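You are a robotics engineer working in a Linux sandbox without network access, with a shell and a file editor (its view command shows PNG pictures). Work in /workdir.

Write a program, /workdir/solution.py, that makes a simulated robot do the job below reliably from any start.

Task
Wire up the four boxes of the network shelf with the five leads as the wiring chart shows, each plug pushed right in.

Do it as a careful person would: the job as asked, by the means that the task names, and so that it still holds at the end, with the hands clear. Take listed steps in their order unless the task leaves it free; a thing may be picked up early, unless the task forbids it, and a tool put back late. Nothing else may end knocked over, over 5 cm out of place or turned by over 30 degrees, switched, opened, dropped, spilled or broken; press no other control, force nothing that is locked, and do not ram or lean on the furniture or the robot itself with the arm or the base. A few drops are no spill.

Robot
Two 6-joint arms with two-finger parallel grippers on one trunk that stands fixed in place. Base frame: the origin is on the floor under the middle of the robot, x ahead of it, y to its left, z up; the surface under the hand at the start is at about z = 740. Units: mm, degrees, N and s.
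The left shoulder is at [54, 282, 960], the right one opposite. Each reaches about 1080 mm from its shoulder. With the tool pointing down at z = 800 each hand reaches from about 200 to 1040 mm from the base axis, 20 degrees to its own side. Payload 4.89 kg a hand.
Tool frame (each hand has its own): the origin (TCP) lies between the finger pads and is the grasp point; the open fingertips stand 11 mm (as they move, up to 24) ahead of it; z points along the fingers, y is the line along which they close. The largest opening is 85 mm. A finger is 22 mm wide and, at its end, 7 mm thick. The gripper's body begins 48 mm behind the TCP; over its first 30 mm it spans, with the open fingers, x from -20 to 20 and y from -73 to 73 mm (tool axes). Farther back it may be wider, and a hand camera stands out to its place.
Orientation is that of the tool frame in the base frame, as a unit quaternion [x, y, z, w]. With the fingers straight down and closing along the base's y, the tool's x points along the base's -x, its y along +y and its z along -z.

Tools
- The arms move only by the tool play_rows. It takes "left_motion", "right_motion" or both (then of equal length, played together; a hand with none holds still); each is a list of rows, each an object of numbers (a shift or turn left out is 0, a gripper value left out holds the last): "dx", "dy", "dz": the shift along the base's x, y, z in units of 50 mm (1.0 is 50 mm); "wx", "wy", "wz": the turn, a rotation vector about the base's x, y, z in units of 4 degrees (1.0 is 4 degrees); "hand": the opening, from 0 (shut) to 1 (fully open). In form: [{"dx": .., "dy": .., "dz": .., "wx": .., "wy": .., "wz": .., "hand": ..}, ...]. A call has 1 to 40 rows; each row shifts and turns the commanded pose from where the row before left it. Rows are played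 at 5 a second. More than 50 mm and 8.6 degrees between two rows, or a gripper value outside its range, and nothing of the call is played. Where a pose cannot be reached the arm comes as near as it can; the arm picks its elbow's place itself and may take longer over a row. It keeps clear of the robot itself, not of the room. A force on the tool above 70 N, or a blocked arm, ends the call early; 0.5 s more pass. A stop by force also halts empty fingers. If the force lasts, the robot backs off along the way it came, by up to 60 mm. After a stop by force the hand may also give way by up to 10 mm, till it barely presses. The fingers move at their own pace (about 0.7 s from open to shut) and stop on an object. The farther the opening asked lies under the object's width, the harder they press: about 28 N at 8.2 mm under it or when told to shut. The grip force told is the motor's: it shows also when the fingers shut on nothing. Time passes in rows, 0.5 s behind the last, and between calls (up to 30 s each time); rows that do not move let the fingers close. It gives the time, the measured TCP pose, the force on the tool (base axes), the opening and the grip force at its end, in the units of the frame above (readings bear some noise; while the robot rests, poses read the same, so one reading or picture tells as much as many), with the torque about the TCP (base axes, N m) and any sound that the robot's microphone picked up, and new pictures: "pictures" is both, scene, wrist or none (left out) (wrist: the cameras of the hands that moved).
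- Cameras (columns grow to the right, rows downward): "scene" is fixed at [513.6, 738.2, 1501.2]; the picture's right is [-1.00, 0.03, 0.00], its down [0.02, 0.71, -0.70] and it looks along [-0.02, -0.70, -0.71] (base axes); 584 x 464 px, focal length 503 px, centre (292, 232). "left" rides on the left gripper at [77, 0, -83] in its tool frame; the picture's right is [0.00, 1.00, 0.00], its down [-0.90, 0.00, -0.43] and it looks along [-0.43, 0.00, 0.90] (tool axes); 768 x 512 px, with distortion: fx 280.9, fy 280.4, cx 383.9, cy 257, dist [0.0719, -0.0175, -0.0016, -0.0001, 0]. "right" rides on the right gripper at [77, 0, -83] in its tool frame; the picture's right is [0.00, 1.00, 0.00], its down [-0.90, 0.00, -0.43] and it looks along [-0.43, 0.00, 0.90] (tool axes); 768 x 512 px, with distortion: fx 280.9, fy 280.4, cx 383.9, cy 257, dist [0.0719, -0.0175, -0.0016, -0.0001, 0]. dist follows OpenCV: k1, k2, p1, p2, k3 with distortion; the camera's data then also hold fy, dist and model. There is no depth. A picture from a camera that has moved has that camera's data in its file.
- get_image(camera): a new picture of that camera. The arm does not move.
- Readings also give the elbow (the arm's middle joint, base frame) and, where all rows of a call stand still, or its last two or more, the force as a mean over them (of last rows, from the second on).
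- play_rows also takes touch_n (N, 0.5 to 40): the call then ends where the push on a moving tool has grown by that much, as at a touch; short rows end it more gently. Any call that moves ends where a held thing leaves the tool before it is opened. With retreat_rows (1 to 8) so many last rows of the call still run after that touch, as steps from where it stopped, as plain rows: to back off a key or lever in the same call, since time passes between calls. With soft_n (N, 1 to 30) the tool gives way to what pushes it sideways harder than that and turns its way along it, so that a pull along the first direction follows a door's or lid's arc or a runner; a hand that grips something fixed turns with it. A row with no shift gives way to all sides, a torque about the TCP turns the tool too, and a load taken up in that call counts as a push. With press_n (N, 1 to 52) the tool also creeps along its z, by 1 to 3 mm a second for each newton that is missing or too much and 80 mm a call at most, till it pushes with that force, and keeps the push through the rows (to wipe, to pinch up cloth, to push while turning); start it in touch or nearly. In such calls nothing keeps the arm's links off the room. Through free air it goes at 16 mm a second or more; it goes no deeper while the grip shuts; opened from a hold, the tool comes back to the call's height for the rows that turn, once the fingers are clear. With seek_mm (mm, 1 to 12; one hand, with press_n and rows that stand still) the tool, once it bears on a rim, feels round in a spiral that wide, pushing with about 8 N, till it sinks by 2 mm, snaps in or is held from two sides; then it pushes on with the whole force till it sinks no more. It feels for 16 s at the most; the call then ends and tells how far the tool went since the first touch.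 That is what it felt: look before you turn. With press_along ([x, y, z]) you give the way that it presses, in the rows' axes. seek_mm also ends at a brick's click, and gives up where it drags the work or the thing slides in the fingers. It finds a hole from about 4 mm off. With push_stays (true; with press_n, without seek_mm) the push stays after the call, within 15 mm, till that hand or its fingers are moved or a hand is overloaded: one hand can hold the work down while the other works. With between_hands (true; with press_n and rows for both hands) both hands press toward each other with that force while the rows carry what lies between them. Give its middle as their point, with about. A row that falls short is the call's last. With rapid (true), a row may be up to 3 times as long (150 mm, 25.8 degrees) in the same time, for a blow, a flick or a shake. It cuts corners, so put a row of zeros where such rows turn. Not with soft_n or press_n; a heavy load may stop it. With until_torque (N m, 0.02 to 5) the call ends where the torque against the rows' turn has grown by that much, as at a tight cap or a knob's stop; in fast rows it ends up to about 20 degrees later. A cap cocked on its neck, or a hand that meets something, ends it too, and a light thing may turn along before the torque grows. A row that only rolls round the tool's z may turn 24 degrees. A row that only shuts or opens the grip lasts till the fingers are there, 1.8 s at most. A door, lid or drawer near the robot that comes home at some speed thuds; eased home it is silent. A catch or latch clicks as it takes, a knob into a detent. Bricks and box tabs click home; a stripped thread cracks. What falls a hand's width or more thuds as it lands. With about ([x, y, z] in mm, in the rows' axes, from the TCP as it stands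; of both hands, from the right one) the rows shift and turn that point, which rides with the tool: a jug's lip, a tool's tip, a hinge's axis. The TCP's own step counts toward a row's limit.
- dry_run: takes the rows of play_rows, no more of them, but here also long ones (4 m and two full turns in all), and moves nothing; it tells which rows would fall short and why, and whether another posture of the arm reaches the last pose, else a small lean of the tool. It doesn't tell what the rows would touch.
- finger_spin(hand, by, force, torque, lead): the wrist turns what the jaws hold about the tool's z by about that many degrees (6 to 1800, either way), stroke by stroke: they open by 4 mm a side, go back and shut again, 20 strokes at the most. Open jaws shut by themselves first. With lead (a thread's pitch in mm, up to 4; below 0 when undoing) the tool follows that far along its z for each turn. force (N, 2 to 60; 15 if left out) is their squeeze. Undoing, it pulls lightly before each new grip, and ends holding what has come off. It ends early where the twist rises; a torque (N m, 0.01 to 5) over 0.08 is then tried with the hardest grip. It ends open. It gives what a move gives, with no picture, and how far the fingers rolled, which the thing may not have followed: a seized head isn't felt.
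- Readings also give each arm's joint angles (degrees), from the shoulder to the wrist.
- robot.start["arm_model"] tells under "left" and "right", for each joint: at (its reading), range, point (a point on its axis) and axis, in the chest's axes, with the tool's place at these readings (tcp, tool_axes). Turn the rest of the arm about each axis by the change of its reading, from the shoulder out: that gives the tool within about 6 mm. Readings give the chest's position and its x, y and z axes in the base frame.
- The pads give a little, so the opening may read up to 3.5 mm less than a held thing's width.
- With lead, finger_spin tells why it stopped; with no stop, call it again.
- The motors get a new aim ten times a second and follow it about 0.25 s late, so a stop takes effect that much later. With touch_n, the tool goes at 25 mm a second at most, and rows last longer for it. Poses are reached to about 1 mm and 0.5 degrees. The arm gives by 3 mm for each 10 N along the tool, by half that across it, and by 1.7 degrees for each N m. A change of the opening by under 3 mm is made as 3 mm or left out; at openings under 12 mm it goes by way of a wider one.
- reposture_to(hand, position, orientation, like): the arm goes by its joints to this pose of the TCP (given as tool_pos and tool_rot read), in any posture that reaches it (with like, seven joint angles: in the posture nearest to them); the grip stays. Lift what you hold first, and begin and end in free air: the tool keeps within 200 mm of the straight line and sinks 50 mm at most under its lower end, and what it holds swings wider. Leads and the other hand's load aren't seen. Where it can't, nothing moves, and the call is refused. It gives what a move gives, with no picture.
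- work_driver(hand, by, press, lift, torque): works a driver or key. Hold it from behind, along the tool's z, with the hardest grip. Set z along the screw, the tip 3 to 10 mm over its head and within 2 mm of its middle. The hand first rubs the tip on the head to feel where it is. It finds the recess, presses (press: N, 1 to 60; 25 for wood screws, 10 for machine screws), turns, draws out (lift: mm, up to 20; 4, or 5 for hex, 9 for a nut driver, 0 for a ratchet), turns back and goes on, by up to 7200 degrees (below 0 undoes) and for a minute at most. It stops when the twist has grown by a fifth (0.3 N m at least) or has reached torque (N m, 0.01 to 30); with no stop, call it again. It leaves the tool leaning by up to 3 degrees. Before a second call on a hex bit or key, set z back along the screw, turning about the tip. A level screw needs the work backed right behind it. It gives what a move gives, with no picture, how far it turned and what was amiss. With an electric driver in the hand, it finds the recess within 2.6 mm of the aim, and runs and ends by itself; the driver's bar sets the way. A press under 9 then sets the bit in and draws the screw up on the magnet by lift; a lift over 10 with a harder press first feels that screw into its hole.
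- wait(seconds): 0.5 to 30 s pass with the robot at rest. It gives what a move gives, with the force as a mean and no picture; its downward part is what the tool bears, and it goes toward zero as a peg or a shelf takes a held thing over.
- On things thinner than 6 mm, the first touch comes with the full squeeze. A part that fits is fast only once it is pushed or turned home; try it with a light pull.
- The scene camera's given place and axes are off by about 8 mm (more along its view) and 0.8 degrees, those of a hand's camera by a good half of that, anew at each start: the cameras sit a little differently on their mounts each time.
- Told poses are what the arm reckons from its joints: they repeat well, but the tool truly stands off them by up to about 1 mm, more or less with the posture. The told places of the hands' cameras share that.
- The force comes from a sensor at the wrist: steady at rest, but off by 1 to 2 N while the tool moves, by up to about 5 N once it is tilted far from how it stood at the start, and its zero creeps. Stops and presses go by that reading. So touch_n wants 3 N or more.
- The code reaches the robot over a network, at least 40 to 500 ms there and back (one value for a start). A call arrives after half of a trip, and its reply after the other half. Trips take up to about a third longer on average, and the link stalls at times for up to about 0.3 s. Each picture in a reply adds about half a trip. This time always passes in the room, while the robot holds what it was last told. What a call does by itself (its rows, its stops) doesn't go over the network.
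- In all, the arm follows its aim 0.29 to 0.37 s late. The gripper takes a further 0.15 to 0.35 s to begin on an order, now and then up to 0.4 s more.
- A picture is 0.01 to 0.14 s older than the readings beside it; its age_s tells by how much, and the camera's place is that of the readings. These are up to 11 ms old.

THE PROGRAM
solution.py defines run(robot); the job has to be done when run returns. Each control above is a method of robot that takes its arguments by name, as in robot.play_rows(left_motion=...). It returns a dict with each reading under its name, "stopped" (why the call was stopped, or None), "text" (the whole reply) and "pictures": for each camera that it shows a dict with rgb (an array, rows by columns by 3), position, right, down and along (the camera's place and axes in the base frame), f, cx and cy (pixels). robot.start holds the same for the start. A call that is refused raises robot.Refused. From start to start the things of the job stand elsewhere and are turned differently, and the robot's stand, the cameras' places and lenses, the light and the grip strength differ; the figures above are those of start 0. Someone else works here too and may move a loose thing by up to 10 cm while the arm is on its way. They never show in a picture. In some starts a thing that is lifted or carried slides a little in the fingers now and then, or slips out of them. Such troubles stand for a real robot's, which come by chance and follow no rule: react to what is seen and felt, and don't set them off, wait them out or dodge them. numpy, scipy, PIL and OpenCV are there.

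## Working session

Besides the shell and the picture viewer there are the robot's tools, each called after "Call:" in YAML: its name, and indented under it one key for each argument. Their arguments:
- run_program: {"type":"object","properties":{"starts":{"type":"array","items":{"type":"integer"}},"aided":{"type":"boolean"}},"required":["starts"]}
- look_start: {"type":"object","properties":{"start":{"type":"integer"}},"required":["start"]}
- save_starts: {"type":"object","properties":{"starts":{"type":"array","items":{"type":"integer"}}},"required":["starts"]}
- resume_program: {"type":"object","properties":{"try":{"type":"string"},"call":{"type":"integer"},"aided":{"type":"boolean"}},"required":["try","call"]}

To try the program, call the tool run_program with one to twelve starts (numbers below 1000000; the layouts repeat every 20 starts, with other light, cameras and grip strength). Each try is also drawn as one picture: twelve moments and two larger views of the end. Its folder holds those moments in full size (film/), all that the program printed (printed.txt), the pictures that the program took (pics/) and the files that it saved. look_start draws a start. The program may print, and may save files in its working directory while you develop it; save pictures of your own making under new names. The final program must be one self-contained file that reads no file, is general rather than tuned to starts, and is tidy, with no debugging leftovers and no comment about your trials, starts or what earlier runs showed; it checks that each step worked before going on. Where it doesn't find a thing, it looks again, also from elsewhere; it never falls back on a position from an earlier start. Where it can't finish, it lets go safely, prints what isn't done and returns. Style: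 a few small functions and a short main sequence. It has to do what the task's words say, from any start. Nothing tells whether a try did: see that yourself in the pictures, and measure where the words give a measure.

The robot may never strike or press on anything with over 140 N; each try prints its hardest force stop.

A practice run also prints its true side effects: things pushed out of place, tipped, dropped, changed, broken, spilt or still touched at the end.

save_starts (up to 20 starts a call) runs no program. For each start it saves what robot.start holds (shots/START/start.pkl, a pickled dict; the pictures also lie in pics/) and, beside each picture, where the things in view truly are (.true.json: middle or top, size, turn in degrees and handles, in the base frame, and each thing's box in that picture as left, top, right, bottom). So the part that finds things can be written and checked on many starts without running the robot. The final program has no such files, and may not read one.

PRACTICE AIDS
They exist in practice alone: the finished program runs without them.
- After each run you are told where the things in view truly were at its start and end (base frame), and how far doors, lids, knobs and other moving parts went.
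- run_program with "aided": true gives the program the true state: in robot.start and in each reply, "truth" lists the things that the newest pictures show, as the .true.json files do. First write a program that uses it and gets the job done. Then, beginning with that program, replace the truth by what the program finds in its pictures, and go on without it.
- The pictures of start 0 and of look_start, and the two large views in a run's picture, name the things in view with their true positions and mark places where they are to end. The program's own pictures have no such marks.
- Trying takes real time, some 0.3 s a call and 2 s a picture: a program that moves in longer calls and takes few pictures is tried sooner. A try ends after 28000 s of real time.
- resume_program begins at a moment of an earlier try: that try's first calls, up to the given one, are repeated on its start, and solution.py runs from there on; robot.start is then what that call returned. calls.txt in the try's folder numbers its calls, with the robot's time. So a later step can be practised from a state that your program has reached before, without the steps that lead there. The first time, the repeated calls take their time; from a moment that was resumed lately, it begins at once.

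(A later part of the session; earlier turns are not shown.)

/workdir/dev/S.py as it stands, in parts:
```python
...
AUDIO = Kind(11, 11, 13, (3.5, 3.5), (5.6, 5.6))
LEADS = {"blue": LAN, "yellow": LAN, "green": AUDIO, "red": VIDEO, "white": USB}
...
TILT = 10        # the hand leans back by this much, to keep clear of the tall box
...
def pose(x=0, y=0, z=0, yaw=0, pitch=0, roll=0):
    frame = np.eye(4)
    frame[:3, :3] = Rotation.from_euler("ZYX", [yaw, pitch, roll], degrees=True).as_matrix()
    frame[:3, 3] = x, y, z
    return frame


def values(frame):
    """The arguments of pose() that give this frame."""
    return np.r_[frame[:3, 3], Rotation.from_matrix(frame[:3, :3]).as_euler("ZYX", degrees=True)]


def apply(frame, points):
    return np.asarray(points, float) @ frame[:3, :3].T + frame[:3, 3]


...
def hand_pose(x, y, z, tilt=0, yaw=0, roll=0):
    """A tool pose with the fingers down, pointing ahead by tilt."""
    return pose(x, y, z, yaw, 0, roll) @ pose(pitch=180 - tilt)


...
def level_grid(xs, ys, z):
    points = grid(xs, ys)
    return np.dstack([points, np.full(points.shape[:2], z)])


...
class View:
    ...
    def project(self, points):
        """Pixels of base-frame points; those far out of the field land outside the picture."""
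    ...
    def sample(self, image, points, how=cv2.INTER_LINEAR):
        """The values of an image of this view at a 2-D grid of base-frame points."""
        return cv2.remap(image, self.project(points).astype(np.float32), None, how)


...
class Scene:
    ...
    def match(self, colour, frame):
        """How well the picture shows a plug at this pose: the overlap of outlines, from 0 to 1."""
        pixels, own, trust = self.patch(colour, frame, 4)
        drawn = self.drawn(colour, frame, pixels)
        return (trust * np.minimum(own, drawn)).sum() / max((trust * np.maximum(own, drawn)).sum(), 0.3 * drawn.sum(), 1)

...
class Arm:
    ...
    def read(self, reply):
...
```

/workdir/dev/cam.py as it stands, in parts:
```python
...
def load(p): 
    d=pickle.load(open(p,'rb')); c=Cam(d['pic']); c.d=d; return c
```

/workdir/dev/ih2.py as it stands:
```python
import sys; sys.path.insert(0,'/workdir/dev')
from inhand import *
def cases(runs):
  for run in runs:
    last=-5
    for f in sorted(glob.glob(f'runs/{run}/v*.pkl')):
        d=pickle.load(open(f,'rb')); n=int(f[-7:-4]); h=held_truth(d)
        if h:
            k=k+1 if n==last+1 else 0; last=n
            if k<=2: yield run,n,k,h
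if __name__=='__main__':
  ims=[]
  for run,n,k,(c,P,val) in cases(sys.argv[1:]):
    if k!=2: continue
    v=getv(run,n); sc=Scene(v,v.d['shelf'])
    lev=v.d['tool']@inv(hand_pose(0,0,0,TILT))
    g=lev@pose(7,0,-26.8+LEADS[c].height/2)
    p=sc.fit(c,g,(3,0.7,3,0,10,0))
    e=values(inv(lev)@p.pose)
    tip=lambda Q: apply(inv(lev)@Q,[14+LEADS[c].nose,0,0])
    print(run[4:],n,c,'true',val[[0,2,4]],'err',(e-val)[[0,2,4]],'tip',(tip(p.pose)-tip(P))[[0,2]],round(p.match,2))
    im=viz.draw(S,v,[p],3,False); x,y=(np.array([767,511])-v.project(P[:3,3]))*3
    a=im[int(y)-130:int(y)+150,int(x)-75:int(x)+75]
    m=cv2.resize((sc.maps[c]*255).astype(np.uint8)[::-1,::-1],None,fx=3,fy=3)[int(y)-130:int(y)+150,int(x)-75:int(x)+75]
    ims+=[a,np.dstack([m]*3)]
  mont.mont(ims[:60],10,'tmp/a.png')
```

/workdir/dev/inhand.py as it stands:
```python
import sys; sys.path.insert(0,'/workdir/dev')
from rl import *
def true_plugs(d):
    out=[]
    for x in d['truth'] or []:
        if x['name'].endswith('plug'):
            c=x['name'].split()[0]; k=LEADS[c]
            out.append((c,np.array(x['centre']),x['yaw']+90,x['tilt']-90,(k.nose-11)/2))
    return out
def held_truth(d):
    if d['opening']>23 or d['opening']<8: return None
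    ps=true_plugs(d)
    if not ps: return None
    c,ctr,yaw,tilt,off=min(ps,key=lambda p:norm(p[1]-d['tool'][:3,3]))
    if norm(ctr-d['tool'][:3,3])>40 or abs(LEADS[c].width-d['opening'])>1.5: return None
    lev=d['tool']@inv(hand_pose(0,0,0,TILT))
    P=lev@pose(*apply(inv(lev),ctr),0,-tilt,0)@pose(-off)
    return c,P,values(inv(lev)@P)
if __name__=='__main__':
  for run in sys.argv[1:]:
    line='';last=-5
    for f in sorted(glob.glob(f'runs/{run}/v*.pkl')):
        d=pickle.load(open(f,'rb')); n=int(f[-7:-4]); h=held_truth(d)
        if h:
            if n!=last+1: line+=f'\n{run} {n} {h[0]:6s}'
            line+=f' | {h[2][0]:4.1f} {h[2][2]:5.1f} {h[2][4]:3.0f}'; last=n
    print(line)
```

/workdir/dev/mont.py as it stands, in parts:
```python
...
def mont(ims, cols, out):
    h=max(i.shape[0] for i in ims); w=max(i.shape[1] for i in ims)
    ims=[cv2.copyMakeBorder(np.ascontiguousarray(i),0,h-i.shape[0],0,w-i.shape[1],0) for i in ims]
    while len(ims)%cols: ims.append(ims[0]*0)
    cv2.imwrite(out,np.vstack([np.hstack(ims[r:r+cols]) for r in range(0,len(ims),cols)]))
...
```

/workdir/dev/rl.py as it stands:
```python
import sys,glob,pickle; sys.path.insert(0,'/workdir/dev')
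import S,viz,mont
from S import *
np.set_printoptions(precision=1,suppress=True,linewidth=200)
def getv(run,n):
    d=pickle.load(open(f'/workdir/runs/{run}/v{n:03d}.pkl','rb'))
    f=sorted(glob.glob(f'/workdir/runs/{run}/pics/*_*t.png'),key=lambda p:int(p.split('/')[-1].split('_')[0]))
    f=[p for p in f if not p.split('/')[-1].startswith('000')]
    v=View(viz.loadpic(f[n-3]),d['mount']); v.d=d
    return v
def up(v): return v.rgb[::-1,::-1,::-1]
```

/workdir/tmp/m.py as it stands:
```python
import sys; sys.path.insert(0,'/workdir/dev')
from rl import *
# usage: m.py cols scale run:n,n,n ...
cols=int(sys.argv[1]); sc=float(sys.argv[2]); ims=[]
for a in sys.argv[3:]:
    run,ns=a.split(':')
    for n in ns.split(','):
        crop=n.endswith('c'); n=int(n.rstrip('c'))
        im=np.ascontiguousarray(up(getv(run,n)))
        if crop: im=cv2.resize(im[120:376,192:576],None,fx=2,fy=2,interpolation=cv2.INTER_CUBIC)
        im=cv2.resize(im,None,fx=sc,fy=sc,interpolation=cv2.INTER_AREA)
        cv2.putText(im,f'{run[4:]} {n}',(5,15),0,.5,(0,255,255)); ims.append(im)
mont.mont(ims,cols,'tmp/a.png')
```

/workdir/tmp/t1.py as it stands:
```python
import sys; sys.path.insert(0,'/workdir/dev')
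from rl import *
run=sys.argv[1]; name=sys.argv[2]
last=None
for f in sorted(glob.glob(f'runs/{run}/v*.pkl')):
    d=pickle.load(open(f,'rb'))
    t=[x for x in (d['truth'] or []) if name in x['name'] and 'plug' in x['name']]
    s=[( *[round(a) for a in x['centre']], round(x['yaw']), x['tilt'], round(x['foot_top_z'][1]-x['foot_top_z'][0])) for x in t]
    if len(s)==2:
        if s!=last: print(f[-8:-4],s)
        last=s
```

```bash
cd /workdir && cat > dev/summ.py <<'E'
import sys,re; sys.path.insert(0,'/workdir/dev')
from inhand import *
for run in sorted(sum([glob.glob(f'runs/{a}*') for a in sys.argv[1:]],[])):
    run=run[5:]; L=open(f'runs/{run}/log.txt').read().split('\n'); out=[]
    for l in L:
        b=l.split('] ',1)[-1].strip()
        if b.startswith('JOB'): w=b.split(); out.append(f' {w[2][0]}{w[3]}:')
        elif b.startswith('push'):
            m=re.match(r'push (\d+) \[\s*(\S+)',b); out[-1]+={'12':'a','20':'b','28':'c'}.get(m[1],'d')+('!' if 'SNAP' in b else f'{float(m[2]):.0f}')
        elif b.startswith('grip'):
            z=float(b.rstrip(']').split()[-1])
            if abs(z)>1.5: out[-1]+=f'(z{z})'
        elif re.match('[A-Z]{4}|not seen',b): out.append(' <'+b[:60]+'>')
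    print(run[4:],''.join(out))
    prev=None;last=-5
    for f in sorted(glob.glob(f'runs/{run}/v*.pkl')):
        d=pickle.load(open(f,'rb')); n=int(f[-7:-4]); h=held_truth(d)
        if h:
            v=h[2][[0,2,4]]
            if n==last+1:
                if max(abs(v-prev)/[1.7,1.7,2.5])>1: print('      slide',n,h[0],prev,v)
            elif abs(v[2])>2.5: print('      pitched',n,h[0],v)
            prev=v; last=n
E
python3 dev/summ.py 009
```

```text
start10  g-36:a-4b! r-317:a-4b! w-105:a1b! r-243:a-5b! w-176:a0b! g39:a-3b! b105:a-3b! y246:a-4b! b178:a-3b! y291:a-4b!
start12  g-36:a-3b! r-317:a-4b! w-104:a-0b! r-244:a-4b! w-175:a-0b! g38:a-2b! b105:a-4b! y245:a-2b! b177:a-3b! y292:a0b!
start13  g-36:a-3b! r-317:a-4b! w-105:a0b! r-243:a-3b! w-175:a-2b! g39:a-1b! b105:a-4b! y246:a-4b! b179:a-4b! y293:a-3b1c!
start2  g-36:a-3b! r-316:a-5b! w-104:a-0b! r-242:a-3b! w-175:a-1b! g39:a-3b! b106:a-3b! y247:a-4b! b179:a-4b! y292:a-3b!
start6  g-36:a-3b! r-317:a-5b! w-105:a-0b! r-244:a-4b! w-175:a-1b! g38:a-4b! b105:a-4b! y246:a-3b! b178:a-1b! y291:a-5b!
start7  g-36:a-3b! r-245:a-3b! w-104:a-0b! r-316:a-4b! w-175:a-0b! g39:a-3b! b106:a-4b! y247:a-4b! b178:a-4b! y294:a-3b!
start8  g-36:a-3b! r-245:a-3b! w-104:a0b! r-317:a-4b! w-175:a-0b! g39:a-3b! b105:a-0b! y246:a-3b! b178:a-4b! y297:a-4b-3c!
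      slide 46 white [  5.1 -23.2   0. ] [  6.1 -23.8  -5. ]
      pitched 75 yellow [  6.7 -20.6   3. ]
start9  r-316:a-4b! g-35:a-3b! w-104:a-1b! r-242:a-3b! w-174:a-0b! g39:a-3b! b106:a-3b! y246:a-12a-4b! b179:a-4b! y291:a-4b-4c-1a-7b-4c!
```

```bash
cd /workdir && for s in 9 8 13; do sed -n '/JOB left yellow 29/,$p' runs/009_start$s/log.txt | grep -v survey | cut -c1-130; done; python3 - <<'E'
import glob,pickle,numpy as np
for run in sorted(glob.glob('runs/00[89]_*')):
    pos={}
    for f in sorted(glob.glob(run+'/v*.pkl')):
        for x in pickle.load(open(f,'rb'))['truth'] or []:
            if 'plug' not in x['name'] and 'lead' not in x['name']: pos.setdefault(x['name'],[]).append(x['centre'])
    print(run,{k[-8:]:int(np.ptp(np.array(v),axis=0).max()) for k,v in pos.items()})
E
python3 tmp/m.py 3 0.66 009_start9:67,68,70,71,72,73
```

```text
[263 439s p73] JOB left yellow 291 NETWORK SWITCH 1
[266 444s p74]   track [0.07, 0.14, 0.0, 0.07] 4
[270 451s p75]   close [-69.2 291.1 -29.9  55.2   0.    0. ] 0.9
[273 456s p75]   grip 14.7 None [ 0.6  0.1 -0.1]
[277 462s p77]   carried 15.2 None [ 0.2  0.3 -0.7]
[279 464s p78]   track [-0.53, 0.04, -0.0, -0.12] 2
[281 469s p78]   push 12 [-4.1  0.4  0.2 -0.   0.2  0.3] [ 1.3  0.1 -1.4] 15.2 
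[282 471s p78]   push 20 [-3.7  0.3  0.1 -0.1  0.4 -0. ] [-1.   0.4 -0.8] 15.2 
[283 473s p78]   push 28 [-0.8  0.7  0.2  0.2  0.2 -0.1] [ 3.6  3.1 -0.5] 15.2 
[286 479s p79]   push 12 [-6.6 -0.4 -2.3 -0.5 -0.   0.1] [-0.6  0.1 -1.2] 15.2 
[287 481s p79]   push 20 [-3.8  0.6 -0.3  0.2 -0.3  0.2] [0.6 3.2 1.1] 15.2 
[288 483s p79]   push 28 [ 6.5  0.3 -0.3  0.2 -0.   0.3] [-17.4   3.3   9.3] 15.2 SNAP
[259 473s p72] JOB left yellow 297 NETWORK SWITCH 1
[262 478s p73]   track [0.19, -0.04, 0.0, 0.04] 4
[266 486s p74]   close [-66.2 296.7 -29.9  56.8   0.    0. ] 0.91
[269 492s p74]   grip 15.1 None [ 0.3 -0.2  0.5]
[273 499s p76]   carried 15.1 None [ 0.7  0.2 -1.1]
[275 501s p77]   track [0.5, -0.01, 0.0, 0.03] 2
[277 506s p77]   push 12 [-4.5 -0.8  0.4  0.2  0.4 -0. ] [-1.4 -0.7 -2.1] 15.1 
[278 508s p77]   push 20 [-2.7 -0.7  0.1  0.   0.4 -0. ] [ 0.2 -0.7 -0.9] 15.1 
[279 511s p77]   push 28 [ 1.4 -0.1 -0.7 -0.2 -0.1 -0.4] [ 8.9 -1.5 -3. ] 15.1 SNAP
[259 422s p72] JOB left yellow 293 NETWORK SWITCH 1
[262 427s p73]   track [0.06, 0.02, -0.0, 0.02] 4
[266 433s p74]   close [-67.8 292.9 -29.9  55.3   0.    0. ] 0.91
[269 439s p74]   grip 15.1 None [-0.5 -0.6  1. ]
[273 444s p76]   carried 15.1 None [ 0.2  1.2 -0.4]
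[275 446s p77]   track [-0.31, 0.12, -0.0, -0.05] 3
[277 452s p77]   push 12 [-3.3 -0.2 -0.2 -0.   0.1  0. ] [-0.4  1.8 -1.9] 15.1 
[278 454s p77]   push 20 [ 1.3 -0.2 -0.3  0.   0.2 -0.3] [ 7.4  0.2 -4.2] 15.1 
[279 456s p77]   push 28 [ 2.8  0.1 -0.  -0.   0.8  0.3] [-16.7   1.2   0.6] 15.1 SNAP
runs/008_start1 {'ct board': 1, 'rk shelf': 3}
runs/008_start2 {'ct board': 0, 'ng chart': 0, 'rk shelf': 0}
runs/008_start3 {'ct board': 1, 'rk shelf': 2, 'ng chart': 0}
runs/008_start4 {'ct board': 1, 'rk shelf': 3}
runs/009_start10 {'ct board': 0, 'rk shelf': 2}
runs/009_start12 {'ct board': 1, 'rk shelf': 1}
runs/009_start13 {'ct board': 1, 'rk shelf': 2, 'ng chart': 0}
runs/009_start2 {'ct board': 0, 'rk shelf': 2}
runs/009_start6 {'ct board': 1, 'rk shelf': 1, 'ng chart': 0}
runs/009_start7 {'ct board': 1, 'rk shelf': 2}
runs/009_start8 {'ct board': 1, 'rk shelf': 3}
runs/009_start9 {'ct board': 0, 'rk shelf': 5}
```

View /workdir/tmp/a.png

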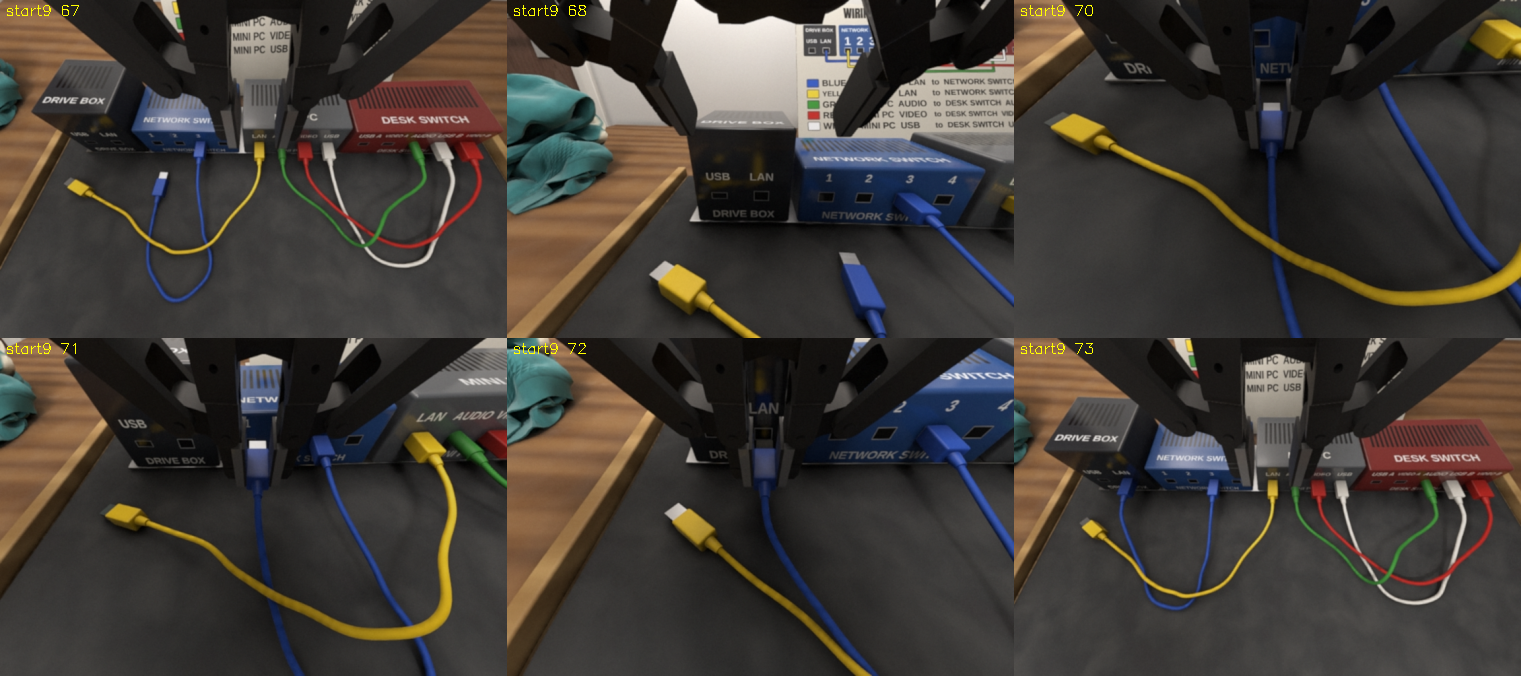

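```bash
cd /workdir && python3 dev/inhand.py 009_start9 009_start8 009_start13 009_start12 009_start2 009_start7| grep yellow | cut -c1-150; python3 tmp/t1.py 009_start9 yellow | tail -6;  python3 tmp/m.py 3 0.66 009_start9:78c,79c 009_start8:77c 009_start13:77c 009_start2:77c 009_start9:81c; grep -h "push 20" runs/009*/log.txt | grep SNAP | cut -d']' -f2- | sed 's/\[ */[/g' | awk '{print $3,$4,$5,$9,$10,$11,$12}' | tr -d '[]' | sort -k7,7 | awk '{printf "%s | ",$0; if(NR%3==0) print ""}'
```

```text
009_start9 63 yellow |  7.8 -20.0   0 |  8.1 -20.8   0 |  7.9 -21.0   0 |  7.7 -20.4   1
009_start9 76 yellow |  6.7 -19.9   2 |  7.0 -19.7   2 |  6.4 -20.6   2 |  6.0 -20.0   2
009_start8 63 yellow |  7.5 -20.9   0 |  8.1 -21.3   0 |  7.4 -20.7   0
009_start8 75 yellow |  6.7 -20.6   3 |  6.8 -20.2   3 |  7.3 -20.3   3
009_start13 63 yellow |  8.2 -20.6   0 |  8.0 -21.1   0 |  8.4 -21.0   0
009_start13 75 yellow |  7.9 -20.7   2 |  7.5 -20.4   2 |  7.4 -21.1   2
009_start12 63 yellow |  8.2 -20.0   0 |  8.1 -20.5   0 |  7.4 -20.7   0
009_start12 75 yellow |  7.2 -20.1   0 |  7.1 -20.0   0 |  7.0 -21.2   0
009_start2 63 yellow |  9.2 -19.3   0 |  8.9 -19.8   0 |  9.0 -19.9   0
009_start2 75 yellow |  8.7 -19.4   1 |  8.7 -19.8   1 |  8.8 -19.4   2
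009_start7 63 yellow |  7.8 -20.2   0 |  8.2 -20.5   0 |  7.4 -20.5   0
009_start7 75 yellow |  6.0 -19.6   1 |  5.9 -19.7   1 |  6.4 -20.5   2
v073 [(564, 318, 755, -35, 88, 14), (622, 52, 784, -90, 91, 14)]
v076 [(564, 318, 755, -34, 88, 14), (622, 52, 784, -90, 91, 14)]
v077 [(564, 318, 810, -34, 88, 15), (622, 52, 784, -90, 91, 14)]
v078 [(594, 210, 784, -89, 88, 15), (622, 52, 784, -90, 91, 14)]
v079 [(619, 211, 785, -89, 88, 15), (626, 53, 784, -91, 91, 14)]
v080 [(627, 211, 784, -89, 90, 14), (626, 53, 784, -91, 91, 14)]
0.8 -0.3 -0.4  -1.4 -0.9 0.2 | 0.9 -0.1 -0.4  -1.1 1.5 -0.1 | 0.9 0.1 -0.4  -15.4 4.5 1.8 | 
1.1 0.6 0.  -1.4 0.5 -1.6 | 1.3 0.1 -0.3  -1.8 -0.4 0.4 | 1.3 0.3 -0.4  -18.9 2.5 -1.6 | 
1.5 -0.1 -0.5  -1.8 0.1 -0.5 | 1.5 0.8 -0.1  -19.6 -1.1 2. | 3.6 -0.5 -0.5  -16.8 -1.3 1.3 | 
3.9 0.1 -0.1  -13.2 -0.8 1.9 | 4.3 0.6 -0.3  -12.6 -0.2 2.2 | 4.4 -0.3 -0.4  -14.4 -2.4 0.8 | 
4.7 0.1 -0.3  -10.5 0. 1.8 | 0.4 0.4 -0.3 -0.9 0.2 0.  | 0.7 0. -0.2 -15.8 2.5 2.  | 
1. -0.5 -0.2 -0.6 -0.3 0.  | 1.5 0.2 -0.2 -18.2 4.3 1.2 10.8 | 1.6 -0.4 -0.4 -18.7 -4.4 1.5 10.8 | 
1.7 -0.8 -0.4 -2.1 -0.4 0.1 10.8 | 1.7 0.2 -0.4 -18.5 -1.3 1.7 10.8 | 1.9 0.6 -0.5 -19.4 -0.4 1.5 10.8 | 
2.1 -0.3 -0. -17.3 -0.2 1.4 10.8 | 2.1 0.5 -0.3 -18.5 2.1 3.8 10.8 | 1.4 -0.9 -0.2 -18.2 0.2 2.2 10.9 | 
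1.5 -0.1 -0.3 -18. 4.9 1.6 10.9 | 1.5 0.4 -0.4 -0.8 0.6 -0.2 10.9 | 1.7 0.1 -0.1 -2.6 -1.7 -0.6 10.9 | 
1.8 -0.1 -0.3 -15. -2.6 2.3 10.9 | 2.8 0.3 -0.8 2.9 0.6 -1.5 10.9 | 0.3 0.7 -0.6 8. -0.2 0.7 14.7 | 
0.6 0.4 -0.4 -0.7 0.7 -1.4 14.7 | 1. 0.4 -0.3 -1. 0.9 -1.1 14.7 | 1.3 0.5 -0.2 -1.3 0.6 -0.6 14.7 | 
1.5 0.1 -0.4 -0.3 1. -0.5 14.7 | 0.4 -0.1 -0.3 -1.3 0.9 -0.4 14.8 | 0.6 0.4 0. -2.7 1.7 -0.6 14.8 | 
0.8 -0.5 -0.1 -1.9 0.9 -0.5 14.8 | 0.9 -0.4 -0.2 -2.1 1. -0.8 14.8 | 1. 0.1 -0.3 -0.6 1.5 -1.1 14.8 | 
1.1 0. -0.3 -1.3 1.9 -0.3 14.8 | 1.2 -0.2 -0.6 -0.8 -0.5 -0.7 14.8 | 1.8 -0.2 -0.4 -12.9 -0.2 -0.8 14.8 | 
1.9 -0.3 0.1 -1.7 1.1 -0.5 14.8 | 2.3 -0.1 -0.1 -12.9 1.5 2.4 14.9 | 0.3 -0.3 -0.1 -1.8 1.2 0.2 15.1 | 
1. -0.2 -0.1 -0.5 0.9 -0.8 15.1 | 1.1 -0.1 -0.2 -1.3 0.8 0.1 15.1 | 1. -0.3 -0. -20. 3. 1.4 15.2 | 
1.1 -0.3 -0.5 -19.5 1.8 2.1 15.2 | 1.2 -0.7 -0.5 -0.7 1.2 -1.2 15.2 | 2. 0.5 -0.4 -0.7 0.7 -1.1 15.2 | 
3.9 -0.1 -0.4 -14.4 -2. 2.1 15.9 | 4.2 0.4 -0.3 -14.3 -1.3 1.9 15.9 | 3.8 0.6 -0.8 -13.2 0.4 1.8 16.0 | 
4. 0.4 -0.2 -11.4 0.7 1.7 16.0 | 4.1 -0. -0.2 -15.4 -1.1 2.5 16.0 | 4.4 -0.3 0.2 -10.4 -1.4 1.6 16.0 | 
4.5 0.7 0. -13.8 -1.3 2.4 16.0 | 5.1 0. -0.5 -12.1 -2.2 1.7 16.0 | 5.5 -0.1 -0.4 -11.5 -2.3 0.3 16.0 | 
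3.9 0.2 -0.1 -14.6 -3. 1.4 16.1 | 4.9 -0.1 -0.5 -10. -4. 0.9 16.1 | 0.5 0.3 -0.4 -2.2 -0.1 0.3 19.9 | 
2.7 0.6 -0.3 1.7 0.3 -0.7 19.9 | 0.3 -0.6 -0.3 -0.6 -0.5 -0.5 20.0 | 0.6 -0.1 -0.4 -1.7 -1.6 -0.7 20.0 | 
0.8 -0.2 -0.3 -2.3 -0.2 -0.5 20.0 | 0.8 0.7 -0.3 -18.9 2.3 2.3 20.0 | 1. -0.2 -0.4 -2.4 0.4 -0.7 20.0 | 
1.2 0.2 -0.3 -1.2 0. 0.5 20.0 | 1.9 -0.5 -0.7 3.4 0.5 -2.3 20.0 | 3.4 -0.4 -0.4 1.7 0. -0.6 20.0 | 
3.8 -0.1 -0.6 6. -0.8 -0.7 20.0 | 4.1 0.3 -1.2 -0.5 0.2 0.9 20.0 | 1.2 -0. -0.5 -1.3 -0.7 -0.1 20.1 | 
1.2 -0.1 -0.3 2.6 -0.7 -1.2 20.1 | 3.1 -0.4 -0.4 4.7 -0.2 -2.9 20.1 | 
```

View /workdir/tmp/a.png

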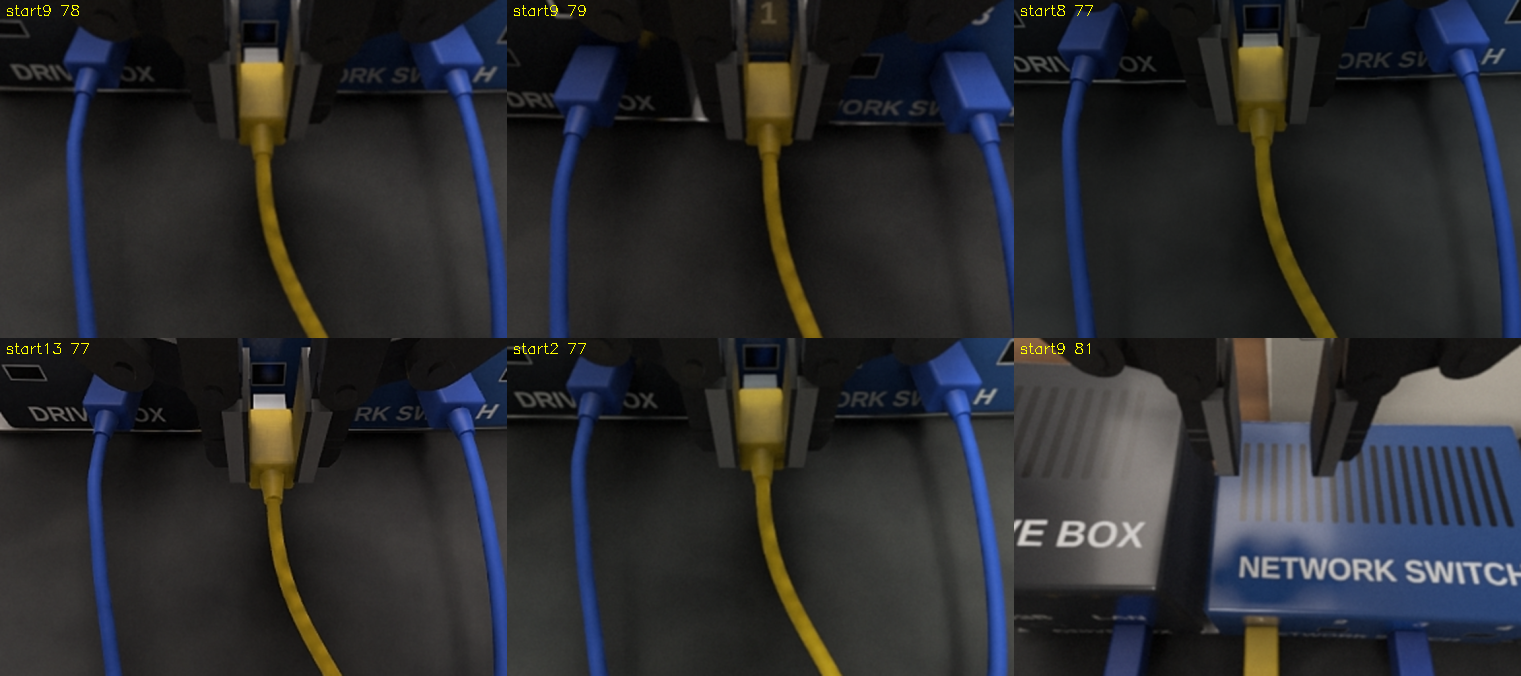

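```bash
cd /workdir && cat > dev/mkcases.py <<'E'
import sys; sys.path.insert(0,'/workdir/dev')
from ih2 import *
runs=[r[5:] for a in sys.argv[1:] for r in sorted(glob.glob(f'runs/{a}*'))]
out=[]
for run,n,k,(c,P,val) in cases(runs):
    if k==1: continue
    v=getv(run,n); out.append((run,n,k,c,P,val,v))
pickle.dump(out,open('tmp/cases.pkl','wb')); print(len(out))
E
python3 dev/mkcases.py 008 009; cat > tmp/e1.py <<'E'
import sys; sys.path.insert(0,'/workdir/dev')
from rl import *
C=pickle.load(open('tmp/cases.pkl','rb')); ims=[]
for col in LEADS:
  sel=[x for x in C if x[3]==col and x[2]==2][::2][:11]; row=[]
  for run,n,k,c,P,val,v in sel:
    kd=LEADS[c]
    xs,ys=np.arange(40,-42,-.25),np.arange(14,-14,-.25)
    pts=level_grid(xs,ys,kd.height/2).transpose(1,0,2)
    im=v.sample(v.rgb,apply(P,pts),cv2.INTER_CUBIC)[:,:,::-1]
    im=(255*(im/255.)**.6).astype(np.uint8)
    for x in (14,-14): im[int((40-x)*4),:12]=(255,0,255)
    row.append(im)
  while len(row)<11: row.append(row[0]*0)
  ims+=row
mont.mont(ims,14,'tmp/a.png')
E
python3 tmp/e1.py
```

```text
225
```

View /workdir/tmp/a.png

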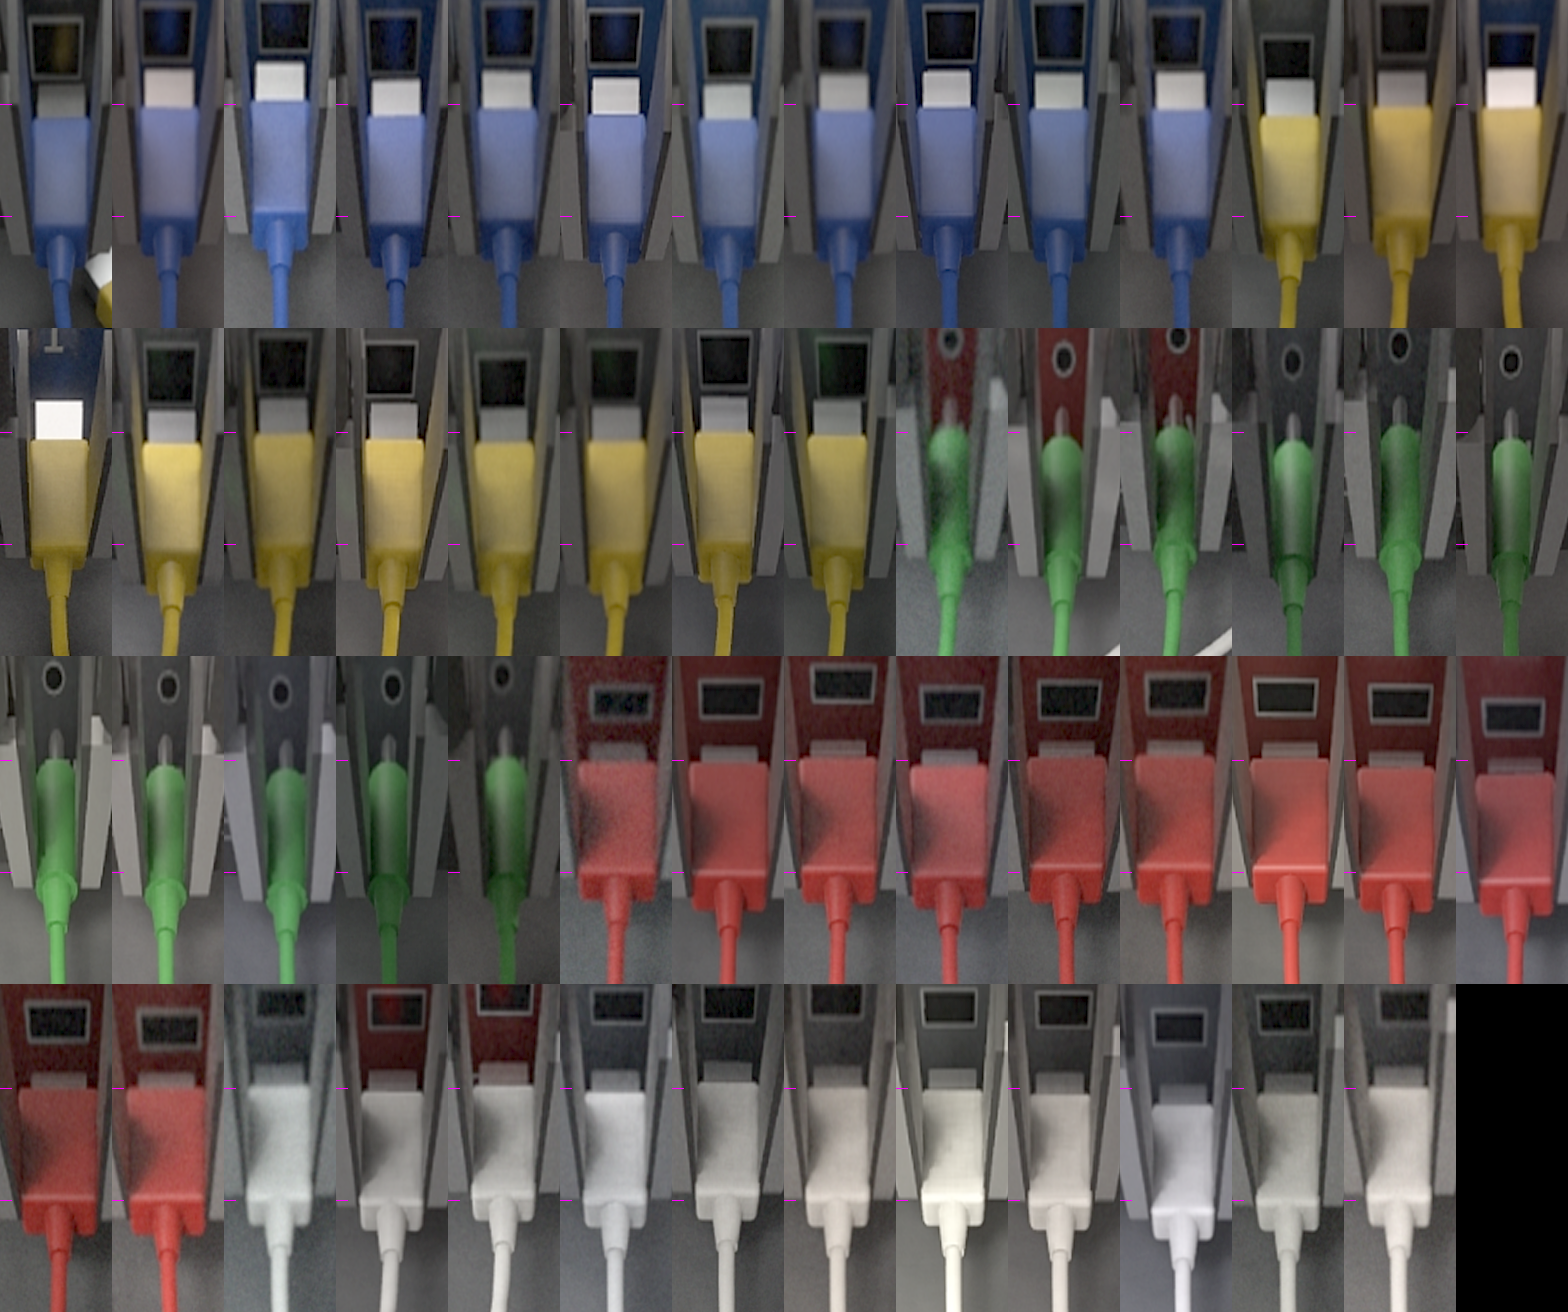

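```bash
cd /workdir && cat > tmp/e2.py <<'E'
import sys; sys.path.insert(0,'/workdir/dev')
from rl import *
C=pickle.load(open('tmp/cases.pkl','rb'))
def excess(rgb,colour):
    r,g,b=np.moveaxis(rgb.astype(np.float32),-1,0)
    return {"red": r-np.maximum(g,b),"green": g-np.maximum(r,b),"blue": b-np.maximum(r,g),"yellow": np.minimum(r,g)-b,"white": np.minimum(np.minimum(r,g),b)}[colour]
def refit(view,colour,frame,leeway):
    kind=LEADS[colour]; w,h=kind.width/2,kind.height/2
    ex=cv2.GaussianBlur(excess(view.rgb,colour),(0,0),0.6); top=cv2.GaussianBlur(view.rgb.max(2).astype(np.float32),(0,0),0.6)
    sat=np.log(ex+20) if colour=='white' else ex/(top+25)
    if kind==AUDIO:
        a=np.radians(np.arange(-30,31,10)); front=np.c_[0*a+14,w*np.sin(a),w*np.cos(a)]
        a=np.radians(np.r_[-75:-49:5,50:76:5]); rear=np.c_[0*a-14,w*np.sin(a),-w*np.cos(a)]
    else:
        y=np.linspace(-w+1,w-1,11); front=np.c_[0*y+13.7,y,0*y+h-.2]
        y=np.linspace(4.3,w-1,5); y=np.r_[y,-y]; rear=np.c_[0*y-13.7,y,0*y-h+.2]
    # shifts along x
    d=np.arange(-14,14.01,.1)
    out=[]
    for pts,im,sg in ((front,ex,-1),(rear,sat,1)):
        P=pts[None]+d[:,None,None]*[1,0,0]
        prof=view.sample(im,apply(frame,P),cv2.INTER_CUBIC).mean(1)
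        g=sg*np.gradient(cv2.GaussianBlur(prof[:,None],(0,0),sigmaX=.01,sigmaY=4)[:,0])
        g=np.maximum(g,0)*np.exp(-(d/14)**2)
        out.append(d[np.argmax(g)])
    rows=lambda F,o=(0,0): np.array([view.project(apply(F,p+[s,0,0]))[:,1].mean() for p,s in zip((front,rear),o)])
    seen=rows(frame,out)
    piv=lambda c: frame@pose(c[0]-3.5,0,c[1],0,c[2])@pose(3.5)
    c=least_squares(lambda c: np.r_[(rows(piv(c))-seen)/0.4,c/leeway],np.zeros(3)).x
    return piv(c),out
if __name__=='__main__':
  R={}
  for run,n,k,c,P,val,v in C:
    lev=v.d['tool']@inv(hand_pose(0,0,0,TILT))
    z0=val[2] if k==0 or abs(val[2]+26.8-LEADS[c].height/2)>1.5 else -27.2+LEADS[c].height/2
    g=lev@pose(7,0,z0)
    F,o=refit(v,c,g,np.array([3,1,8]))
    e=values(inv(lev)@F)
    R.setdefault((c,k),[]).append((e-val)[[0,2,4]])
    if abs(e[4]-val[4])>3 or abs(val[4])>2: print(run[4:],n,k,c,val[[0,2,4]],e[[0,2,4]],np.array(o))
  for key in sorted(R): a=np.array(R[key]); print(key,np.median(a,0),np.percentile(abs(a-np.median(a,0)),80,axis=0))
E
python3 tmp/e2.py
```

```text
start1 28 2 red [  6.5 -22.6  -5. ] [  5.6 -21.6  -3.6] [-0.5 -1.7]
start1 40 2 green [  6.3 -21.9   0. ] [  6.4 -21.5  -3.1] [ 0.3 -1. ]
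start1 58 2 yellow [ 10.1 -20.4  -5. ] [  7.9 -20.4  -2.6] [1.9 0.9]
start1 68 0 blue [  6.8 -28.4   0. ] [ -0.1 -26.1 -16.7] [-1.7 -5.9]
start3 38 0 white [  3.2 -22.    0. ] [  8.2 -22.8  12.9] [-3.2  2.9]
start3 44 0 green [  7.9 -21.3   0. ] [  6.3 -21.1  -3.2] [ 0.3 -1.1]
start3 74 0 yellow [  5.7 -17.6 -13. ] [  4.9 -16.9  -8.7] [ 0.4 -2.2]
start3 76 2 yellow [  5.5 -17.6 -13. ] [  4.9 -17.1  -7.5] [ 0.1 -2.2]
start3 85 0 yellow [  7.4 -19.7  -4. ] [  6.8 -19.5  -1.8] [ 0.4 -0.2]
start3 87 2 yellow [  8.  -20.1  -4. ] [  8.1 -20.4  -2.6] [2.1 1.2]
start4 38 0 white [  2.3 -22.7   0. ] [  8.2 -23.4  11.3] [-2.2  2.4]
start4 74 0 yellow [  6.9 -18.8 -15. ] [  5.1 -18.1  -9.4] [ 1.2 -2. ]
start4 80 0 yellow [  9.3 -20.5 -14. ] [  6.9 -19.7  -8.1] [ 2.8 -0.1]
start4 82 2 yellow [  8.7 -20.6 -18. ] [  6.5 -19.7 -10.6] [ 3.2 -0.4]
start4 91 0 yellow [  7.3 -18.9  -5. ] [  6.2 -18.8  -2.7] [ 0.1 -0.9]
start4 93 2 yellow [  8.1 -18.7  -5. ] [  6.  -18.6  -2.2] [-0.4 -1.2]
start10 75 0 yellow [  8.3 -19.3   2. ] [  6.  -19.6   2.3] [-2. -1.]
start10 77 2 yellow [  8.4 -18.9   2. ] [  8.2 -20.7   1.4] [0.9 1.4]
start12 23 2 green [  6.2 -21.7   0. ] [  6.9 -21.4  -3.7] [ 1.1 -0.5]
start13 75 0 yellow [  7.9 -20.7   2. ] [  6.7 -20.9   2. ] [-1.  -0.3]
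start13 77 2 yellow [  7.4 -21.1   2. ] [  6.3 -21.    2.3] [-1.5 -0.7]
start2 77 2 yellow [  8.8 -19.4   2. ] [  7.7 -20.7   0.6] [0.6 0.8]
start6 76 0 yellow [  8.4 -18.9   2. ] [  6.9 -19.    1.5] [-0.7 -0.1]
start6 78 2 yellow [  8.  -18.6   2. ] [  6.9 -18.8   3. ] [-1.2 -0. ]
start7 77 2 yellow [  6.4 -20.5   2. ] [  7.2 -20.8   1.2] [-0.2  0.2]
start8 47 2 white [  5.6 -23.1  -5. ] [  4.5 -22.8  -2.6] [-2.  -2.9]
start8 75 0 yellow [  6.7 -20.6   3. ] [  7.7 -20.7   2.3] [-0.   0.9]
start8 77 2 yellow [  7.3 -20.3   3. ] [  7.3 -20.8   2. ] [-0.4  0.4]
start9 29 2 green [  7.  -21.4   0. ] [  7.1 -21.4  -3.3] [ 1.2 -0.2]
start9 76 0 yellow [  6.7 -19.9   2. ] [  5.9 -20.2   2.4] [-2.  -1.1]
start9 78 2 yellow [  6.4 -20.6   2. ] [  7.3 -20.8   2. ] [-0.3  0.4]
('blue', 0) [-0.9 -0.1  1.3] [1.8 0.1 1. ]
('blue', 2) [-0.4 -0.4  0.5] [1.  0.4 1. ]
('green', 0) [-0.1  0.1 -1.7] [1.2 0.2 1.5]
('green', 2) [-0.   0.2 -1.8] [1.3 0.7 1.4]
('red', 0) [-0.1 -0.   1.1] [1.  0.1 0.8]
('red', 2) [-0.   0.2 -0.5] [1.  0.8 0.9]
('white', 0) [ 0.5 -0.4  1.8] [1.4 0.2 1.5]
('white', 2) [ 0.6 -0.2  0.7] [1.1 0.6 1.1]
('yellow', 0) [-1.1 -0.1  1.5] [1.3 0.3 1.9]
('yellow', 2) [-0.6 -0.2  0.6] [1.3 0.7 1.9]
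```

```bash
cd /workdir && cat > tmp/e3.py <<'E'
import sys; sys.path.insert(0,'/workdir/tmp')
from e2 import *
def step(view,image,frame,points,reach):
    d=np.arange(-reach,reach+.01,.1)
    prof=view.sample(image,apply(frame,points[None]+d[:,None,None]*[1,0,0]),cv2.INTER_CUBIC).mean(1)
    g=np.gradient(gaussian_filter1d(prof,4,mode='nearest'))*np.exp(-(d/reach)**2)
    return view.project(apply(frame,points+[d[np.argmax(g)],0,0]))[:,1].mean()
from scipy.ndimage import gaussian_filter1d
def refit(view,colour,frame,leeway,tip=True):
    kind=LEADS[colour]; w,h=kind.width/2,kind.height/2
    ex=excess(view.rgb,colour); top=view.rgb.max(2).astype(np.float32)
    sat=np.log(ex+20) if colour=='white' else ex/(top+25)
    def rim(x,ys,side):
        return np.c_[0*ys+x,ys,side*(np.sqrt(w*w-ys*ys) if kind==AUDIO else 0*ys+h)]
    L=13.8
    front=rim(L,np.linspace(-1,1,11)*(2.5 if kind==AUDIO else w-1),1)
    ys=np.linspace(4.2,max(w-1,5.2),5); rear=rim(-L,np.r_[ys,-ys],-1)
    ys=np.linspace(-.3,.3,7)*kind.nose_size[0]; nose=np.c_[0*ys+14+kind.nose-(.7 if kind==AUDIO else 0),ys,0*ys+kind.nose_size[1]/2-(.5 if kind==AUDIO else 0)]
    E=[front,rear]; seen=[step(view,-ex,frame,front,14),step(view,sat,frame,rear,14)]
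    rows=lambda F: np.array([view.project(apply(F,p))[:,1].mean() for p in E])
    piv=lambda c: frame@pose(c[0]-3.5,0,c[1],0,c[2])@pose(3.5)
    fit=lambda: piv(least_squares(lambda c: np.r_[(rows(piv(c))-seen)/0.4,c/leeway],np.zeros(3)).x)
    F=fit()
    if tip:
        E.append(nose); seen.append(step(view,-view.rgb.min(2).astype(np.float32),F,nose,2.6)); F=fit()
    return F,rows(F)-seen
if __name__=='__main__':
 for tip in (0,1):
  R={}
  for run,n,k,c,P,val,v in C:
    if k==0: continue
    lev=v.d['tool']@inv(hand_pose(0,0,0,TILT))
    z0=val[2] if abs(val[2]+26.8-LEADS[c].height/2)>1.5 and val[4]==0 else -27.2+LEADS[c].height/2
    g=lev@pose(7,0,z0)
    F,o=refit(v,c,g,np.array([3,1,12]),tip)
    e=values(inv(lev)@F)
    R.setdefault((c,k),[]).append(np.r_[(e-val)[[0,2,4]],o[-1]])
    if abs(e[4]-val[4])>3 or abs(val[4])>2: print(run[4:],n,k,c,val[[0,2,4]],e[[0,2,4]],np.array(o))
  for key in sorted(R): a=np.array(R[key]); print(key,np.median(a,0),np.percentile(abs(a-np.median(a,0)),80,axis=0),abs(a[:,2]).max().round(1))
E
python3 tmp/e3.py
```

```text
start1 28 2 red [  6.5 -22.6  -5. ] [  5.8 -21.7  -1.6] [-0.  0.]
start1 40 2 green [  6.3 -21.9   0. ] [  6.4 -21.5  -4.1] [-0.  0.]
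start1 46 2 green [  6.6 -22.    0. ] [  6.6 -21.5  -3. ] [-0.  0.]
start1 58 2 yellow [ 10.1 -20.4  -5. ] [  8.  -20.5  -0.9] [-0. -0.]
start1 64 2 blue [  7.7 -20.2   0. ] [  6.5 -21.    3.4] [ 0. -0.]
start1 70 2 blue [  7.1 -28.8   0. ] [  6.2 -29.2   4.5] [ 0. -0.]
start1 77 2 yellow [  8.  -20.1   1. ] [  6.9 -21.    4.7] [ 0. -0.]
start3 46 2 green [  8.7 -21.7   0. ] [  6.8 -21.5  -3.6] [-0.  0.]
start3 76 2 yellow [  5.5 -17.6 -13. ] [  7.4 -19.7 -12. ] [-0.1  0. ]
start3 87 2 yellow [  8.  -20.1  -4. ] [  8.4 -20.5  -0.7] [-0. -0.]
start4 34 2 white [  2.9 -23.4   0. ] [  4.2 -23.2   3.2] [0. 0.]
start4 70 2 blue [  8.2 -21.7   0. ] [  6.3 -21.1   4.3] [ 0. -0.]
start4 82 2 yellow [  8.7 -20.6 -18. ] [  7.  -20.   -8.7] [-0.  0.]
start4 93 2 yellow [  8.1 -18.7  -5. ] [  7.8 -20.4  -3.4] [-0. -0.]
start10 65 2 yellow [  8.2 -20.4   0. ] [  7.1 -20.9   3.6] [ 0. -0.]
start10 77 2 yellow [  8.4 -18.9   2. ] [  8.4 -20.8   3.2] [ 0. -0.]
start12 23 2 green [  6.2 -21.7   0. ] [  6.8 -21.4  -4.4] [-0.  0.]
start12 53 2 green [  6.1 -22.2   0. ] [  7.2 -21.5  -3.1] [-0.  0.]
start13 47 2 white [  4.1 -23.4   0. ] [  4.6 -23.2   3.5] [0. 0.]
start13 53 2 green [  6.5 -22.4   0. ] [  7.1 -21.4  -3.6] [-0.  0.]
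start13 71 2 blue [  7.9 -20.7   0. ] [  7.1 -20.9   3. ] [ 0. -0.]
start13 77 2 yellow [  7.4 -21.1   2. ] [  6.4 -21.    3.8] [ 0. -0.]
start2 23 2 green [  6.2 -21.2   0. ] [  6.5 -21.5  -3.7] [-0.  0.]
start2 35 2 white [  3.6 -22.7   0. ] [  4.6 -23.2   3.2] [0. 0.]
start2 53 2 green [  7.  -21.9   0. ] [  6.5 -21.5  -3.4] [-0.  0.]
start2 59 2 blue [  8.7 -20.2   0. ] [  7.2 -20.9   3.7] [ 0. -0.]
start2 77 2 yellow [  8.8 -19.4   2. ] [  7.9 -20.8   2.5] [ 0. -0.]
start6 78 2 yellow [  8.  -18.6   2. ] [  8.9 -20.7   2.3] [ 0. -0.]
start7 35 2 white [  5.9 -21.3   0. ] [  4.9 -23.1   3. ] [0. 0.]
start7 47 2 white [  5.4 -22.9   0. ] [  4.1 -23.2   3.2] [0. 0.]
start7 77 2 yellow [  6.4 -20.5   2. ] [  7.3 -20.9   3.3] [ 0. -0.]
start8 35 2 white [  5.3 -23.2   0. ] [  4.8 -23.2   3.2] [0. 0.]
start8 47 2 white [  5.6 -23.1  -5. ] [  4.7 -22.9  -1. ] [0. 0.]
start8 77 2 yellow [  7.3 -20.3   3. ] [  7.4 -20.9   3.8] [ 0. -0.]
start9 29 2 green [  7.  -21.4   0. ] [  7.1 -21.4  -4.1] [-0.  0.]
start9 53 2 green [  6.7 -23.7   0. ] [  7.8 -23.4  -3. ] [-0. -0.]
start9 72 2 blue [  6.8 -20.1  -2. ] [  6.9 -20.8   1.2] [ 0. -0.]
start9 78 2 yellow [  6.4 -20.6   2. ] [  7.4 -20.9   3.5] [ 0. -0.]
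('blue', 2) [-0.2 -0.5  2.3 -0. ] [1.  0.4 1.1 0. ] 4.5
('green', 2) [ 0.   0.3 -2.7  0. ] [1.2 0.7 1.7 0. ] 4.4
('red', 2) [ 0.2  0.1  1.2 -0. ] [1.  0.8 1.  0. ] 3.4
('white', 2) [ 0.8 -0.3  2.4  0. ] [1.1 0.6 1.  0. ] 4.0
('yellow', 2) [-0.1 -0.4  1.8 -0. ] [1.1 1.  1.5 0. ] 9.3
start1 28 2 red [  6.5 -22.6  -5. ] [  6.2 -22.1  -3.4] [ 0.4 -0.1 -0.2]
start1 58 2 yellow [ 10.1 -20.4  -5. ] [  8.8 -21.2  -3.7] [ 0.5 -0.2 -0.2]
start3 76 2 yellow [  5.5 -17.6 -13. ] [  7.6 -20.  -14.5] [ 0.1 -0.1 -0.1]
start3 87 2 yellow [  8.  -20.1  -4. ] [  9.1 -21.2  -3.9] [ 0.5 -0.2 -0.2]
start4 82 2 yellow [  8.7 -20.6 -18. ] [  7.9 -21.  -14.4] [ 0.5 -0.3 -0.2]
start4 93 2 yellow [  8.1 -18.7  -5. ] [  8.2 -20.7  -4.7] [ 0.2 -0.1 -0.1]
start10 77 2 yellow [  8.4 -18.9   2. ] [  8.7 -21.1   2.2] [ 0.2 -0.1 -0.1]
start13 77 2 yellow [  7.4 -21.1   2. ] [  6.7 -21.3   2.6] [ 0.3 -0.1 -0.1]
start2 77 2 yellow [  8.8 -19.4   2. ] [  8.2 -21.1   1.4] [ 0.2 -0.1 -0.1]
start6 78 2 yellow [  8.  -18.6   2. ] [  9.1 -20.9   1.6] [ 0.2 -0.1 -0.1]
start7 77 2 yellow [  6.4 -20.5   2. ] [  7.7 -21.2   2.1] [ 0.3 -0.1 -0.1]
start8 47 2 white [  5.6 -23.1  -5. ] [  5.2 -23.3  -2.9] [ 0.5 -0.1 -0.3]
start8 77 2 yellow [  7.3 -20.3   3. ] [  7.7 -21.2   3. ] [ 0.2 -0.1 -0.1]
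start9 78 2 yellow [  6.4 -20.6   2. ] [  7.7 -21.2   2.4] [ 0.2 -0.1 -0.1]
('blue', 2) [ 0.2 -0.8  1.  -0.2] [1.  0.6 0.9 0.1] 3.0
('green', 2) [-0.3  0.3 -2.   0.1] [1.4 0.9 1.  0.1] 2.9
('red', 2) [ 0.4  0.   0.6 -0.1] [1.2 0.7 0.7 0.1] 1.6
('white', 2) [ 1.  -0.5  1.5 -0.2] [1.2 0.7 0.8 0.1] 2.5
('yellow', 2) [ 0.3 -0.9  0.4 -0.1] [1.  0.8 1.  0.1] 3.6
```

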